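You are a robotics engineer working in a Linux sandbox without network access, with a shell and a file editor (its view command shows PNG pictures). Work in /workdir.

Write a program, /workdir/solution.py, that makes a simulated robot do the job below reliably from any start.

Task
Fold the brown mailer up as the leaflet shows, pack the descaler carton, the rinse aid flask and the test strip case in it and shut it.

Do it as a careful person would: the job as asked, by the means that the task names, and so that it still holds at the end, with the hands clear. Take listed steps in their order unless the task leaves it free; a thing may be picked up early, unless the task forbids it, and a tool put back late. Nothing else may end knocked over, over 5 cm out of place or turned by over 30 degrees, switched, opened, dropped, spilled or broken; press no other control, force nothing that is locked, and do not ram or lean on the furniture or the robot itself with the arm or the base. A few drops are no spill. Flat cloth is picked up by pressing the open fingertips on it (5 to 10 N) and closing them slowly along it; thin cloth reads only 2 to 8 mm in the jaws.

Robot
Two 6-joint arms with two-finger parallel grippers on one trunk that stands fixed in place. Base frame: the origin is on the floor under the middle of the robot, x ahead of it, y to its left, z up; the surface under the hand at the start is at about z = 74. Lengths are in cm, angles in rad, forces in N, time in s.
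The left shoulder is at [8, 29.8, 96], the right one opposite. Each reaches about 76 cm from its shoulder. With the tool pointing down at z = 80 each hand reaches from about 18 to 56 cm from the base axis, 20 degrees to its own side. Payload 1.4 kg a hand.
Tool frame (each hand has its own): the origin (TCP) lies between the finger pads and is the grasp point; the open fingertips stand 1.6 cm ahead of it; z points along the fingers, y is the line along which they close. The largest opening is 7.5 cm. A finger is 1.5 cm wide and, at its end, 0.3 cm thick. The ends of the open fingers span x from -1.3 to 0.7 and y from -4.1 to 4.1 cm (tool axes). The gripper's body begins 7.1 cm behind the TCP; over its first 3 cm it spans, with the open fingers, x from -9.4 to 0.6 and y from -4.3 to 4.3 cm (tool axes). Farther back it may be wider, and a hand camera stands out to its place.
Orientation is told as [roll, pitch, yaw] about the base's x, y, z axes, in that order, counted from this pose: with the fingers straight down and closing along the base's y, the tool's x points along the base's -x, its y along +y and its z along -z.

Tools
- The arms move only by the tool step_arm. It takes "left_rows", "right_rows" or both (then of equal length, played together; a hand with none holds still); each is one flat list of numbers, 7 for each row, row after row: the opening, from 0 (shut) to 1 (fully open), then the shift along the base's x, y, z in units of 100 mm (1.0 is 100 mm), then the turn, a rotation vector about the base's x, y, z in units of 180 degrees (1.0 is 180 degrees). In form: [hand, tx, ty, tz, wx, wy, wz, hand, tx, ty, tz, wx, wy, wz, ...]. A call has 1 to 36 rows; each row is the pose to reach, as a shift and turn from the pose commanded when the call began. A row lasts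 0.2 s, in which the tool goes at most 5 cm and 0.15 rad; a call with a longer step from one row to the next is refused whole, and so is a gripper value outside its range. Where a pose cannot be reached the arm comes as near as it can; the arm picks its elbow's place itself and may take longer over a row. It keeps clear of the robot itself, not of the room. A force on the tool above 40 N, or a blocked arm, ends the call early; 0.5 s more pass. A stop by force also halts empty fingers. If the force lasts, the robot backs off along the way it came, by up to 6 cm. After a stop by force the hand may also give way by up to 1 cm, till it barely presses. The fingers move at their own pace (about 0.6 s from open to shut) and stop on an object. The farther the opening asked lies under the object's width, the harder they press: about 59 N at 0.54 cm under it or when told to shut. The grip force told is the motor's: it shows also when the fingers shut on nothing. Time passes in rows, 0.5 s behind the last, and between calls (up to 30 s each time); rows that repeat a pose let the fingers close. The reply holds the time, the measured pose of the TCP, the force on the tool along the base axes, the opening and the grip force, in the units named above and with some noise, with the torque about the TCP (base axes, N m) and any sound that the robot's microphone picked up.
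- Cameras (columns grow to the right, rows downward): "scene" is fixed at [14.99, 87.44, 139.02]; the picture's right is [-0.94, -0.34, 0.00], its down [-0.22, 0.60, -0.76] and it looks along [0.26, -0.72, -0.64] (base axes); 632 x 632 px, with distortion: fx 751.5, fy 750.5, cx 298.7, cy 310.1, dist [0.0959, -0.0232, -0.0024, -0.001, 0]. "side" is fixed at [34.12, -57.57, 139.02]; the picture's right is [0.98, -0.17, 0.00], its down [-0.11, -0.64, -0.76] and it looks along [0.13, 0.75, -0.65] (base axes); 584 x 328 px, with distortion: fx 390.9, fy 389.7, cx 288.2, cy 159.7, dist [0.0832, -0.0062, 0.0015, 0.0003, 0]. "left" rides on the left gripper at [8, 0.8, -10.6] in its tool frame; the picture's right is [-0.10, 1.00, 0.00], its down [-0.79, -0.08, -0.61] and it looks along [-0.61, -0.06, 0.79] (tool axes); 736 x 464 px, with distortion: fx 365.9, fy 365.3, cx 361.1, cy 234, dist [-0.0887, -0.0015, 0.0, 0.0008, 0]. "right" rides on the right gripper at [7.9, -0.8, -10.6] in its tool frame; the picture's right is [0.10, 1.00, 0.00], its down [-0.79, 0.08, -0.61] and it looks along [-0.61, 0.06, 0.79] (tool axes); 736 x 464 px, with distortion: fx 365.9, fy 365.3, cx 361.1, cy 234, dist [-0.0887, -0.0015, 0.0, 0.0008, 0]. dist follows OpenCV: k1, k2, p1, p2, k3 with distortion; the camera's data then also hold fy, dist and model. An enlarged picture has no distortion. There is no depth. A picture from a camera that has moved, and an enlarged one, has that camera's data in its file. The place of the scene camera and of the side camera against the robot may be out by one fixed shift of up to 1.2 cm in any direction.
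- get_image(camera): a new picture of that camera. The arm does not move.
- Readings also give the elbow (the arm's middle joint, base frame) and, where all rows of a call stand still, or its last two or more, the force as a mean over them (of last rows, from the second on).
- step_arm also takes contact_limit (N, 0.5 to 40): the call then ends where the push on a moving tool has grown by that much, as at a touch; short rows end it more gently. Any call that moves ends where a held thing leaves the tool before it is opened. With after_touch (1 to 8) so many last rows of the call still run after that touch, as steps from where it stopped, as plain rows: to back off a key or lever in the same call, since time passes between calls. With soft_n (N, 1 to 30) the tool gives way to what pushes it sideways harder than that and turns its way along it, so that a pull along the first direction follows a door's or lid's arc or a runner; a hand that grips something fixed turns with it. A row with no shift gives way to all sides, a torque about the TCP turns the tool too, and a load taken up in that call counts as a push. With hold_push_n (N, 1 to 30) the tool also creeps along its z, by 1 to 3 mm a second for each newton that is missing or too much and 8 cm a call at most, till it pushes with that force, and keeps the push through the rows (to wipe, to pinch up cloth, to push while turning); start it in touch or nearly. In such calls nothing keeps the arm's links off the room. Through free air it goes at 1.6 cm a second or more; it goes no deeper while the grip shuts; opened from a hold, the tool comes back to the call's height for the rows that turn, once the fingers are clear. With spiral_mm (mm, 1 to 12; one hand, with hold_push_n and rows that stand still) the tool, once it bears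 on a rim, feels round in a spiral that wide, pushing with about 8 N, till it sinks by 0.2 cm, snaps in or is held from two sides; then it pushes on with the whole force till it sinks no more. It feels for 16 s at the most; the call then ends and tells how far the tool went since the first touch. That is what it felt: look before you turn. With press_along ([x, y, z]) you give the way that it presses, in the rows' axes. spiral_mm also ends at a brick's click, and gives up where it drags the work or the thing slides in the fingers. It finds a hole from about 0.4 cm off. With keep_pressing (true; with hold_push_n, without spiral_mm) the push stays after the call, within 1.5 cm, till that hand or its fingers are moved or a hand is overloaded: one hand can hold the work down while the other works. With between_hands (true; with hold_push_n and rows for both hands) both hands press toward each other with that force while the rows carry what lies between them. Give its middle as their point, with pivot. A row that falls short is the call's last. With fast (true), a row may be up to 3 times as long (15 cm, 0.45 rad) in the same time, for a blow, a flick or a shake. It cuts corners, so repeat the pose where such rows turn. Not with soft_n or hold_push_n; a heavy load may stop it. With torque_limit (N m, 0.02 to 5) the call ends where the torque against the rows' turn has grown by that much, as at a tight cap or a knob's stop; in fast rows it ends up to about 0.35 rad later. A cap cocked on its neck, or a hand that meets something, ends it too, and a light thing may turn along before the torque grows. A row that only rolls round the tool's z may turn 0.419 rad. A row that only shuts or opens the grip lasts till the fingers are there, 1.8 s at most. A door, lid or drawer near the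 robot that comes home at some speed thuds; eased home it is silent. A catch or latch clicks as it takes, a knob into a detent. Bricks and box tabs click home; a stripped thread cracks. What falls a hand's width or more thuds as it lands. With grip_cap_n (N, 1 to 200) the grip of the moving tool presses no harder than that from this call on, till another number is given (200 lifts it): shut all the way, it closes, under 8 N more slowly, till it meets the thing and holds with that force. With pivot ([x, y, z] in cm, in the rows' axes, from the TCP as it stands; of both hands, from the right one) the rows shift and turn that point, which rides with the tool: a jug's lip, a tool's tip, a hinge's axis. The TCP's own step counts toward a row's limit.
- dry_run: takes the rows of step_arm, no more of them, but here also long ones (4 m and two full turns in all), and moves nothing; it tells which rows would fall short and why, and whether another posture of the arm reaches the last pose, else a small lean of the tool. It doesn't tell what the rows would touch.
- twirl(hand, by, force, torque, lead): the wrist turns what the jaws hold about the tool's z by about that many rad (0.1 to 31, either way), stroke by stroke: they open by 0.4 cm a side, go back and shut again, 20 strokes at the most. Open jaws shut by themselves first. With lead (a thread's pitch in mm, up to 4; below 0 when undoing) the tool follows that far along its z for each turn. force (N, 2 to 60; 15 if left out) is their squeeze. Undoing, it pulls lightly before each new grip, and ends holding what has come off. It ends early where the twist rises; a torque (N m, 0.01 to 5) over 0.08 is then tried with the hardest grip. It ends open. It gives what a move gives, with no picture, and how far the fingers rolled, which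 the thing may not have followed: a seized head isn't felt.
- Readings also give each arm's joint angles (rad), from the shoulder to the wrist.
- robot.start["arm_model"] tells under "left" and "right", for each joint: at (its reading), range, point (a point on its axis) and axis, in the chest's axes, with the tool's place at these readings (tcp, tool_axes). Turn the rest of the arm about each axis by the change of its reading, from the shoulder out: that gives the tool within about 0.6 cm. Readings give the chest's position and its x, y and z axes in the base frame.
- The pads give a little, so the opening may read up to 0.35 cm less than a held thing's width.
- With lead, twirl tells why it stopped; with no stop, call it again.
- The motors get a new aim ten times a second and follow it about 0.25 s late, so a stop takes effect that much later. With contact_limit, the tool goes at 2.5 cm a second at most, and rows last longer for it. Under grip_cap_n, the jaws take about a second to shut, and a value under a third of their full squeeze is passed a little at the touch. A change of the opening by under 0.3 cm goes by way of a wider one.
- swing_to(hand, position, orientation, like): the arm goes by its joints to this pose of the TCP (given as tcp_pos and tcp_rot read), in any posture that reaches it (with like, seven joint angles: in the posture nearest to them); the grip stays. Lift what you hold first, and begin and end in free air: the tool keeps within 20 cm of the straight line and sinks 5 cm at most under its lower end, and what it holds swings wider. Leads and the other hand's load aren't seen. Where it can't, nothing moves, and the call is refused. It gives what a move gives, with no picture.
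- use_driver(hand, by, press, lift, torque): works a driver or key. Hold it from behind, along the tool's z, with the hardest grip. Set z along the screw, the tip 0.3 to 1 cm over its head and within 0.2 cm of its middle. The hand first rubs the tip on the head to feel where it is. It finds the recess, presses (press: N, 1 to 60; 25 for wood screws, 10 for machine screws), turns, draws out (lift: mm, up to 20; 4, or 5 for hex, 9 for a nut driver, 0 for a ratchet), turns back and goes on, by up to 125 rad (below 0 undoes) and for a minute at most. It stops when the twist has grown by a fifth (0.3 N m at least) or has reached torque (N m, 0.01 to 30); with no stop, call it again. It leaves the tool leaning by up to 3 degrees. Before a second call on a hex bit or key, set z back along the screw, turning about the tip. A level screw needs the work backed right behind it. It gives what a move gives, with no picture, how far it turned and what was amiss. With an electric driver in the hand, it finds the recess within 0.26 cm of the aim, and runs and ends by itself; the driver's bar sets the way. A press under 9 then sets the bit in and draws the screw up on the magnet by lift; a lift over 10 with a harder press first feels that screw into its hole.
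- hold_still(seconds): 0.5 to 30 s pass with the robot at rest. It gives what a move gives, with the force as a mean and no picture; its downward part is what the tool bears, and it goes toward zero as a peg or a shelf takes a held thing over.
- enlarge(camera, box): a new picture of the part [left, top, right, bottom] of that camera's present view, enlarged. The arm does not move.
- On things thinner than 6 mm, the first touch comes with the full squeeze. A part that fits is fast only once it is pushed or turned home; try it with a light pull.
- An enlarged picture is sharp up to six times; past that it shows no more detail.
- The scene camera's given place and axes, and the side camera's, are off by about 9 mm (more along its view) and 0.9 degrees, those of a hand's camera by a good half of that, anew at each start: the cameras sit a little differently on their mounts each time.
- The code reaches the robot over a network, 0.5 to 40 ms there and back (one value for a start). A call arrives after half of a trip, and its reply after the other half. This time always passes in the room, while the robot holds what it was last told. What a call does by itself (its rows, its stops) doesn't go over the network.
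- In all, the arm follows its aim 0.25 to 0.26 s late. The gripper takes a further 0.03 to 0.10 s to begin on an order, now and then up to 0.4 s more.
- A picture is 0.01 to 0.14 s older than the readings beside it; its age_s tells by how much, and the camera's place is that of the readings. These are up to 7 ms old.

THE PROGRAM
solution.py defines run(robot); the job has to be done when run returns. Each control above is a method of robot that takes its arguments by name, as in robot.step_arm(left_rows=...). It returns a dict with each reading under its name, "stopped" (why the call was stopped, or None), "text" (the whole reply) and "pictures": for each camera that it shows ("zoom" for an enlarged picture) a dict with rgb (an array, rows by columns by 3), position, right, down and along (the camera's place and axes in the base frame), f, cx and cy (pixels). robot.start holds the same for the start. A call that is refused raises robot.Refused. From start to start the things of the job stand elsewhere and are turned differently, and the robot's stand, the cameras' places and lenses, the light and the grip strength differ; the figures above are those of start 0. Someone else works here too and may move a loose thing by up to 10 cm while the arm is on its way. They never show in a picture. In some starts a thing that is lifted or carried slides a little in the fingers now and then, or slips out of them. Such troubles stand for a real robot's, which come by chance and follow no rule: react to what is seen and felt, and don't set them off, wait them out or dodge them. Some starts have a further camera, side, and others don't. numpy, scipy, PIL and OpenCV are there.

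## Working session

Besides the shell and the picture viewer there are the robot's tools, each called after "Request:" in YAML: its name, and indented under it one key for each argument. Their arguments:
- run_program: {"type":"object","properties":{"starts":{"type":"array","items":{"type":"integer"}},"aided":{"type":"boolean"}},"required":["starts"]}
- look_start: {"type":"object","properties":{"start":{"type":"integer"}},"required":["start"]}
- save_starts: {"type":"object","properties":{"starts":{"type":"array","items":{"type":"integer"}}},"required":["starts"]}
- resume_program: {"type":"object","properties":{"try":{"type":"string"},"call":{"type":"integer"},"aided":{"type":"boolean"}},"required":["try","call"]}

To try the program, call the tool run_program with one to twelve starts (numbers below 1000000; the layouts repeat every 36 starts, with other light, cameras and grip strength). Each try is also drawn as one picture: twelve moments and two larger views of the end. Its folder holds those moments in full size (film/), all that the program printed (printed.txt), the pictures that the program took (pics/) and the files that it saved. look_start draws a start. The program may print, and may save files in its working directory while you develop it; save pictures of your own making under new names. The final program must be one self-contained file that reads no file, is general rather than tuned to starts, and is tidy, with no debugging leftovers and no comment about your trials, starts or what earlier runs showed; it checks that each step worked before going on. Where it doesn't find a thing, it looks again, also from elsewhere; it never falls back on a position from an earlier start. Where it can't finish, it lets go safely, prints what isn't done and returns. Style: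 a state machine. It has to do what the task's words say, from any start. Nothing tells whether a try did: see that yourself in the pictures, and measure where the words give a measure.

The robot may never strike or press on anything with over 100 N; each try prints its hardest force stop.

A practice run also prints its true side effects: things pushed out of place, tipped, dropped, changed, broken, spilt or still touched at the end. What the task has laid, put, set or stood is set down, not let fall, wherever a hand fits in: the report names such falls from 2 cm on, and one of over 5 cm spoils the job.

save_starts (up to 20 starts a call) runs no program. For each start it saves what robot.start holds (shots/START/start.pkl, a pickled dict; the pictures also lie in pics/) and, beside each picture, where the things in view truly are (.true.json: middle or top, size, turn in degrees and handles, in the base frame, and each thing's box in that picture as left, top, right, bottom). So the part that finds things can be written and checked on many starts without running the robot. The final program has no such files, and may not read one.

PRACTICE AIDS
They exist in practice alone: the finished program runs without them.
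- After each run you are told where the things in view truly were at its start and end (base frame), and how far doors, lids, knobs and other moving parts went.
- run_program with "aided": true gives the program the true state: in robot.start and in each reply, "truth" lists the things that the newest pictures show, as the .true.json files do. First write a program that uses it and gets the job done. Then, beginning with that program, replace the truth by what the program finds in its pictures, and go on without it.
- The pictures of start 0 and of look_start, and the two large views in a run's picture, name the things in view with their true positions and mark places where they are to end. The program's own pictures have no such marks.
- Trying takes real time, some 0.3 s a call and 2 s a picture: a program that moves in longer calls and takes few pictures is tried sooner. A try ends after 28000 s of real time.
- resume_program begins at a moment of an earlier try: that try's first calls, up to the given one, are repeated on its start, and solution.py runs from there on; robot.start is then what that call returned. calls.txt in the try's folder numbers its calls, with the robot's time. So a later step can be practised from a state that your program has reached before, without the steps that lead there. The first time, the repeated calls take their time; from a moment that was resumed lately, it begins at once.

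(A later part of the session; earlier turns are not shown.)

```bash
cd /workdir; ls; ls src dev sim; wc -l src/*
```

```text
data
dev
pics
runs
shots
sim
solution.py
src
start0
view
dev:
base.py
draw.py
e1.py
e10.py
e11.py
e12.py
e13.py
e14.py
e15.py
e16.py
e17.py
e18.py
e19.py
e2.py
e20.py
e21.py
e22.py
e23.py
e24.py
e25.py
e26.py
e27.py
e28.py
e29.py
e3.py
e30.py
e31.py
e32.py
e33.py
e34.py
e4.py
e5.py
e6.py
e7.py
e8.py
e9.py
f1.py
kin.py
ld.py
mk.py
mont.py
p1.py
p2.py
p3.py
p4.py
p5.py
survey.py
t.py
tap.py
v1.py

sim:
cal.py
fing.py
go.py
lay.py
model.py
model_old.py
outline.py
robot.py
run
t1.py
t10.py
t11.py
t12.py
t2.py
t3.py
t4.py
t5.py
t6.py
t7.py
t8.py
t9.py
top.py

src:
a_geo.py
b_kin.py
c_eye.py
d_cal.py
e_arm.py
f_moves.py
g_plan.py
h_crew.py
i_job.py
   291 src/a_geo.py
   137 src/b_kin.py
   415 src/c_eye.py
   111 src/d_cal.py
   195 src/e_arm.py
   246 src/f_moves.py
   229 src/g_plan.py
   145 src/h_crew.py
   353 src/i_job.py
  2122 total
```

```bash
cd /workdir; cat src/a_geo.py src/b_kin.py
```

```text
"""Folds the flat mailer, packs the three items and shuts the lid.

The program is a state machine (class Job).  Each state looks at the mailer with
a hand camera, does one fold, looks again and names the state that comes next.

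Lengths are in cm, forces in N, torques in N m.  Joint angles are in rad, all
other angles in degrees.  The mailer's own frame has its origin on the table under
the middle of the base panel, x toward the right wall and y toward the lid.
"""
import re
from collections import Counter, namedtuple
from itertools import product, takewhile

import cv2
import numpy as np
from scipy.optimize import least_squares
from scipy.spatial.distance import cdist
from scipy.spatial.transform import Rotation

# ------------------------------------------------------------------ geometry

DEG = np.pi / 180
TABLE = 74.0
X, Y, Z = np.eye(3)
DOWN = np.diag([-1.0, 1.0, -1.0])


class Setback(Exception):
    """A step did not go as planned; the state machine looks again and carries on."""


def vec(*values):
    return np.array(values, float)


def norm(v):
    return float(np.linalg.norm(v))


def sin(angle):
    return np.sin(angle * DEG)


def cos(angle):
    return np.cos(angle * DEG)


def wrap(angle):
    return (angle + 180) % 360 - 180


def cross(a, b):
    return vec(a[1] * b[2] - a[2] * b[1], a[2] * b[0] - a[0] * b[2], a[0] * b[1] - a[1] * b[0])


def turn(axis, angle=1.0):
    """The matrix of a turn by angle * |axis| degrees about the axis."""
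    return cv2.Rodrigues(np.asarray(axis, float) * (angle * DEG))[0]


def turn_of(matrix):
    """A matrix's turn as a vector in degrees."""
    return Rotation.from_matrix(matrix).as_rotvec() / DEG


def way(outward, angle):
    """The direction that rises by the angle from a level one."""
    return outward * cos(angle) + Z * sin(angle)


def aim(fingers, tail):
    """Tool axes with z along `fingers` and the gripper's long side (-x) toward `tail`."""
    z = fingers / norm(fingers)
    x = z * (tail @ z) - tail
    x = x / norm(x)
    return np.array([x, cross(z, x), z]).T


class Pose:
    """A hand's place, its axes, its opening, and the force and torque it is to exert."""

    def __init__(self, place, axes, width=0.0, force=(0, 0, 0), torque=(0, 0, 0)):
        self.place = np.asarray(place, float)
        self.axes = axes
        self.width = width
        self.force = np.asarray(force, float)
        self.torque = np.asarray(torque, float)

    def opened(self, width):
        return Pose(self.place, self.axes, width, self.force, self.torque)

    def loaded(self, force=(0, 0, 0), at=None, torque=(0, 0, 0)):
        lever = np.zeros(3) if at is None else (at - self.place) / 100
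        return Pose(self.place, self.axes, self.width, force, cross(lever, force) + torque)

    def shifted(self, by):
        return Pose(self.place + by, self.axes, self.width)

    def raised(self, by):
        return self.shifted(by * Z)

    def drawn(self, by):
        return self.shifted(-by * self.axes[:, 2])

    def turned(self, matrix, about=0.0, shift=0.0):
        place = about + matrix @ (self.place - about) + shift
        return Pose(place, matrix @ self.axes, self.width, matrix @ self.force, matrix @ self.torque)

    def toward(self, other, part):
        def mix(a, b):
            return a + (b - a) * part
        axes = turn(turn_of(other.axes @ self.axes.T), part) @ self.axes
        return Pose(mix(self.place, other.place), axes, mix(self.width, other.width),
                    mix(self.force, other.force), mix(self.torque, other.torque))


def tips_at(point, fingers, tail, width=0.0, force=(0, 0, 0), jaw=None, lean=0.0):
    """The pose that puts the fingertips at a point.

    With `jaw`, the tip of the finger on that side goes there.  `lean` lifts the
    gripper's long side, so that the tips rest on their other corner.
    """
    axes = aim(fingers, tail) @ turn(Y, -lean)
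    side = 0.0 if jaw is None else np.sign(axes[:, 1] @ jaw) * width / 2
    tip = vec(0.6 * min(1.0, max(-1.0, lean / 8)), side, 1.6)
    return Pose(point - axes @ tip, axes, width).loaded(force, at=point)


class Frame:
    """A place on the table and a turn about the vertical."""

    def __init__(self, x, y, yaw):
        self.origin = vec(x, y, TABLE)
        self.yaw = wrap(yaw)
        self.axes = turn(Z, yaw)

    def points(self, local):
        return self.origin + np.asarray(local, float) @ self.axes.T

    def local(self, points):
        return (points - self.origin) @ self.axes

    def pose(self, local):
        return local.turned(self.axes, shift=self.origin)

    def poses(self, path):
        return [self.pose(local) for local in path]

    def local_pose(self, pose):
        return pose.turned(self.axes.T, self.origin, -self.origin)

    def toward(self, other, part):
        x, y, _ = self.origin + (other.origin - self.origin) * part
        return Frame(x, y, self.yaw + wrap(other.yaw - self.yaw) * part)

    def near(self, other, distance, angle):
        return norm(other.origin - self.origin) < distance and abs(wrap(other.yaw - self.yaw)) < angle


# -------------------------------------------------------------------- mailer

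HANDS = ('left', 'right')
OTHER = {'left': 'right', 'right': 'left'}
SIGN = {'left': -1, 'right': 1}
CARD = 0.3
WALL = 6.91
HALF_DEPTH = 5.39
LID_DEPTH = 10.46


def flipped(outline, sx=1, sy=1):
    points = [(sx * x, sy * y) for x, y in outline]
    return points if sx * sy > 0 else points[::-1]


def symmetric(outline):
    return outline + flipped(outline, -1)


def blank_panels():
    """Each panel's parent, a point on its crease, the crease's axis and its flat outline."""
    ear = [(9.49, 5.68), (14.2, 5.68), (14.62, 6.08), (14.62, 10.5), (12.1, 11.95), (9.49, 12.18)]
    wing = [(8.72, 12.57), (9.9, 12.7), (11.0, 13.1), (12.9, 14.6), (14.7, 16.85), (14.72, 19.9), (8.72, 22.05)]
    outer = [(9.82, -5.5), (16.73, -5.5), (16.73, 5.5), (9.82, 5.5)]
    top = [(16.73, -5.13), (17.41, -5.13), (17.41, 5.13), (16.73, 5.13)]
    inner = [(17.41, -5.13), (24.3, -4.82), (24.3, 4.82), (17.41, 5.13)]
    panels = {
        'base': (None, 0 * X, X, symmetric([(9.82, -5.39), (9.82, 5.39)])),
        'front': ('base', -5.39 * Y, -X, symmetric([(9.49, -12.3), (9.49, -5.39)])),
        'back': ('base', 5.39 * Y, X, symmetric([(9.49, 5.39), (9.49, 12.3)])),
        'lid': ('back', 12.3 * Y, X, symmetric([(8.72, 12.3), (8.72, 22.76)])),
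        'tuck': ('lid', 22.76 * Y, X, symmetric([(8.35, 22.76), (8.35, 26.6), (7.6, 28.3), (5.9, 29.0)])),
    }
    for side, k in SIGN.items():
        panels[side + ' front ear'] = ('front', k * 9.49 * X, -k * Y, flipped(ear, k, -1))
        panels[side + ' back ear'] = ('back', k * 9.49 * X, -k * Y, flipped(ear, k))
        panels[side + ' wing'] = ('lid', k * 8.72 * X, -k * Y, flipped(wing, k))
        panels[side + ' outer'] = ('base', k * 9.82 * X, -k * Y, flipped(outer, k))
        panels[side + ' top'] = (side + ' outer', k * 16.73 * X, -k * Y, flipped(top, k))
        panels[side + ' inner'] = (side + ' top', k * 17.41 * X, -k * Y, flipped(inner, k))
    return panels


PANELS = blank_panels()
NAMES = list(PANELS)
INDEX = {name: i for i, name in enumerate(NAMES)}
PARENT = [INDEX.get(panel[0], -1) for panel in PANELS.values()]
OUTLINES = [np.array(panel[3]) for panel in PANELS.values()]


def panel_borders():
    """For each panel, rows (a, b, c) such that a x + b y + c is the distance outside a border."""
    borders = np.tile(vec(0, 0, -99), (len(NAMES), 8, 1))
    for i, outline in enumerate(OUTLINES):
        along = np.roll(outline, -1, axis=0) - outline
        outward = along[:, ::-1] * (1, -1) / np.linalg.norm(along, axis=1)[:, None]
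        borders[i, :len(outline)] = np.c_[outward, -(outward * outline).sum(1)]
    return borders


def panel_lineage():
    """Entry [i, j] is true where panel i turns with the crease of panel j."""
    lineage = np.eye(len(NAMES), dtype=bool)
    for i in range(1, len(NAMES)):
        lineage[i] |= lineage[PARENT[i]]
    return lineage


BORDERS = panel_borders()
LINEAGE = panel_lineage()


class Mailer:
    """The mailer's place and the angle of each crease, with its panels in the base frame."""

    def __init__(self, frame, angles=None):
        self.frame = frame
        self.angles = np.zeros(len(NAMES)) if angles is None else np.array(angles, float)
        self.axes = np.empty((len(NAMES), 3, 3))
        self.origins = np.empty((len(NAMES), 3))
        self.axes[0], self.origins[0] = frame.axes, frame.origin + CARD / 2 * Z
        for i in range(1, len(NAMES)):
            _, pivot, axis, _ = PANELS[NAMES[i]]
            fold = turn(axis, self.angles[i])
            self.axes[i] = self.axes[PARENT[i]] @ fold
            self.origins[i] = self.origins[PARENT[i]] + self.axes[PARENT[i]] @ (pivot - fold @ pivot)

    def __getitem__(self, name):
        return self.angles[INDEX[name]]

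    def folded(self, changes):
        angles = self.angles.copy()
        for name, angle in changes.items():
            angles[INDEX[name]] = angle
        return Mailer(self.frame, angles)

    def moved(self, frame):
        return Mailer(frame, self.angles)

    def corners(self, i):
        return self.origins[i] + OUTLINES[i] @ self.axes[i, :, :2].T

    def outline(self, names=NAMES):
        return [self.corners(INDEX[name]) for name in names]

    def in_panels(self, points):
        """The points in each panel's own axes: panels by points by 3."""
        return (points[None] - self.origins[:, None]) @ self.axes

    def distances(self, points):
        """The distance of each point from each panel."""
        local = self.in_panels(points)
        return np.hypot(np.maximum(outside_borders(local), 0), local[..., 2]) - CARD / 2

    def room(self, body, skip=()):
        """The clearance of balls (x, y, z, radius) from the panels that stand up from the table."""
        standing = [i for i, name in enumerate(NAMES) if name not in skip and self.corners(i)[:, 2].max() > TABLE + 2]
        return (self.distances(body[:, :3])[standing] - body[:, 3]).min(initial=9.0) if standing else 9.0

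    def hides(self, eye, points):
        """Whether a panel lies between the eye and each point."""
        start, end = self.in_panels(eye[None]), self.in_panels(points)
        through = (start[..., 2] * end[..., 2] < 0) & (np.abs(end[..., 2]) > CARD * 0.6)
        part = start[..., 2] / np.where(through, start[..., 2] - end[..., 2], 1.0)
        return (through & (outside_borders(start + (end - start) * part[..., None]) < 0.1)).any(0)


def outside_borders(local):
    return (local[..., :2] @ BORDERS[..., :2].transpose(0, 2, 1) + BORDERS[:, None, :, 2]).max(-1)


# ---------------------------------------------------------------- kinematics

LOWER = vec(-2.58, -1.53, 0.04, -1.535, 0.04, -2.058)
UPPER = vec(3.01, 2.05, 3.05, 1.535, 3.10, 2.058)
UPPER_ARM, FOREARM, WRIST = 26.4, np.hypot(24.5, 6.0), 7.4
ELBOW_SET = np.arctan2(6.0, 24.5)
WRIST_TO_TCP = vec(4.4, 0, 16.63)
STIFFNESS = vec(80, 80, 80, 10, 10, 10)
FULL_WIDTH = 7.5


def arm_base(hand):
    return vec(6, -30 * SIGN[hand], 96)


def wrist_axes(swing, pitch, tilt):
    return turn(Z, swing / DEG) @ turn(Y, pitch / DEG) @ turn(X, tilt / DEG) @ DOWN


def joints_for(hand, pose):
    """The six joint angles that give the pose, or None if it is too far away."""
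    k = SIGN[hand]
    wrist = pose.place - pose.axes @ WRIST_TO_TCP - arm_base(hand)
    swing = np.arctan2(wrist[1], wrist[0])
    ahead, fingers = vec(np.cos(swing), np.sin(swing), 0), pose.axes[:, 2]
    tilt = np.arcsin(max(-1.0, min(1.0, ahead[0] * fingers[1] - ahead[1] * fingers[0])))
    pitch = np.arctan2(-(fingers @ ahead), -fingers[2])
    out = np.hypot(wrist[0], wrist[1]) - 2 + WRIST * np.sin(pitch)
    up = wrist[2] + WRIST * np.cos(pitch)
    span = np.hypot(out, up)
    spread = (span ** 2 + UPPER_ARM ** 2 - FOREARM ** 2) / (2 * span * UPPER_ARM)
    if abs(spread) > 1:
        return None
    shoulder = np.arctan2(out, up) - np.arccos(spread)
    forearm = np.arctan2(out - UPPER_ARM * np.sin(shoulder), up - UPPER_ARM * np.cos(shoulder))
    elbow = (forearm + ELBOW_SET - shoulder) % (2 * np.pi)
    roll = wrist_axes(swing, pitch, tilt).T @ pose.axes[:, 0]
    return vec(k * swing, shoulder, elbow, pitch + np.pi - shoulder - elbow,
               np.pi / 2 - k * tilt, k * np.arctan2(roll[1], roll[0]))


def arm_points(hand, q):
    """Shoulder, elbow, end of the forearm and wrist, and a function for directions in the arm's plane."""
    ahead = vec(np.cos(q[0]), SIGN[hand] * np.sin(q[0]), 0)

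    def direction(angle):
        return ahead * np.sin(angle) + Z * np.cos(angle)

    shoulder = arm_base(hand) + 2 * ahead
    elbow = shoulder + UPPER_ARM * direction(q[1])
    fore = elbow + FOREARM * direction(q[1] + q[2] - ELBOW_SET)
    return shoulder, elbow, fore, fore + WRIST * direction(q[1] + q[2] + q[3]), direction


def pose_at(hand, q, width=0.0):
    k = SIGN[hand]
    axes = wrist_axes(k * q[0], q[1] + q[2] + q[3] - np.pi, k * (np.pi / 2 - q[4])) @ turn(Z, k * q[5] / DEG)
    return Pose(arm_points(hand, q)[3] + axes @ WRIST_TO_TCP, axes, width)


def joint_torques(hand, q, pose):
    """The joint torques that exert the pose's force and torque."""
    k = SIGN[hand]
    shoulder, elbow, fore, wrist, direction = arm_points(hand, q)
    across = cross(Z, direction(np.pi / 2))
    tilt_axis = -k * direction(q[1] + q[2] + q[3] - np.pi / 2)
    joints = ((arm_base(hand), k * Z), (shoulder, across), (elbow, across), (fore, across),
              (wrist, tilt_axis), (wrist, k * pose.axes[:, 2]))
    return vec(*(axis @ (cross((pose.place - point) / 100, pose.force) + pose.torque) for point, axis in joints))


def joint_room(q):
    """How far the joints are from their limits, and the arm from being stretched out."""
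    if q is None:
        return -9.0
    return min((q - LOWER).min(), (UPPER - q).min(), (q[2] - ELBOW_SET - 0.3) / 2)


FINGER_BALLS = np.array([(-0.2, 0.2, 0.7, 0.9), (-1.2, 0.3, -1.7, 1.8), (-1.4, 0.9, -4.6, 2.2),
                         (-5, 0.7, -5, 1.8), (-8, 0.3, -6, 1.5)])
BODY_BALLS = np.array([(x, y, -8, 2.0) for x in (-1, -7.8) for y in (-2.8, 0, 2.8)]
                      + [(-4.4, y, -8.8, 2.2) for y in (-3.4, 3.4)]
                      + [(-4.4, 0, z, 3.3) for z in (-11.5, -15.5, -19)]
                      + [(1, 0, -13, 1), (4.5, 0, -12.5, 1), (8.5, 0, -11.3, 1.9)])
FINGERS = 2 * len(FINGER_BALLS)


def balls(hand, pose, q=None):
    """Rows (x, y, z, radius) of balls that fill the fingers, the hand and the arm."""
    q = joints_for(hand, pose) if q is None else q
    finger = FINGER_BALLS + (0, pose.width / 2, 0, 0)
    tool = np.vstack([finger, finger * (1, -1, 1, 1), BODY_BALLS])
    tool[:, :3] = pose.place + tool[:, :3] @ pose.axes.T
    shoulder, elbow, fore, wrist, direction = arm_points(hand, q)
    knee = elbow + 6 * direction(q[1] + q[2] - np.pi / 2)
    arm = [(*(wrist + 4.5 * direction(q[1] + q[2] + q[3] - np.pi / 2)), 3.8), (*fore, 4.6)]
    arm += [(*(knee + (fore - knee) * part), 4.0) for part in (0.82, 0.65, 0.45, 0.25, 0.05)]
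    arm += [(*(shoulder + (elbow - shoulder) * part), 4.6) for part in (1.0, 0.75, 0.5)]
    return np.vstack([tool, arm])


def gap(these, those):
    return (cdist(these[:, :3], those[:, :3]) - these[:, None, 3] - those[None, :, 3]).min()


def platform_room(body):
    low = body[:-3]
    return (np.hypot(np.maximum(low[:, 0] - 15, 0), np.maximum(low[:, 2] - 89, 0)) - low[:, 3]).min()


def table_room(body):
    return (body[FINGERS:, 2] - body[FINGERS:, 3]).min() - TABLE


def ease(hand, path):
    """How easily the hand follows the path (it can if above 0), and the balls that it sweeps."""
    worst, swept = 1.0, []
    for pose in path:
        q = joints_for(hand, pose)
        worst = min(worst, (joint_room(q) - 0.03) / 0.25)
        if worst < 0:
            return worst - 1, None
        swept.append(balls(hand, pose, q))
        worst = min(worst, (min(platform_room(swept[-1]), table_room(swept[-1])) - 0.8) / 3)
        if norm(pose.force) > 5:
            ordered = np.clip(q + joint_torques(hand, q, pose) / STIFFNESS, LOWER, UPPER)
            worst = min(worst, (platform_room(balls(hand, pose_at(hand, ordered, pose.width), ordered)) - 0.5) / 2)
    return worst, np.vstack(swept)


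def joint_path(hand, start, goal):
    """The poses on the way from one pose to another when all joints move evenly."""
    first, last = joints_for(hand, start), joints_for(hand, goal)
    count = int(max(np.abs(last - first).max() / 0.11, norm(goal.place - start.place) / 3.5)) + 1
    return [pose_at(hand, first + (last - first) * (i + 1) / count, goal.width) for i in range(count)]
```

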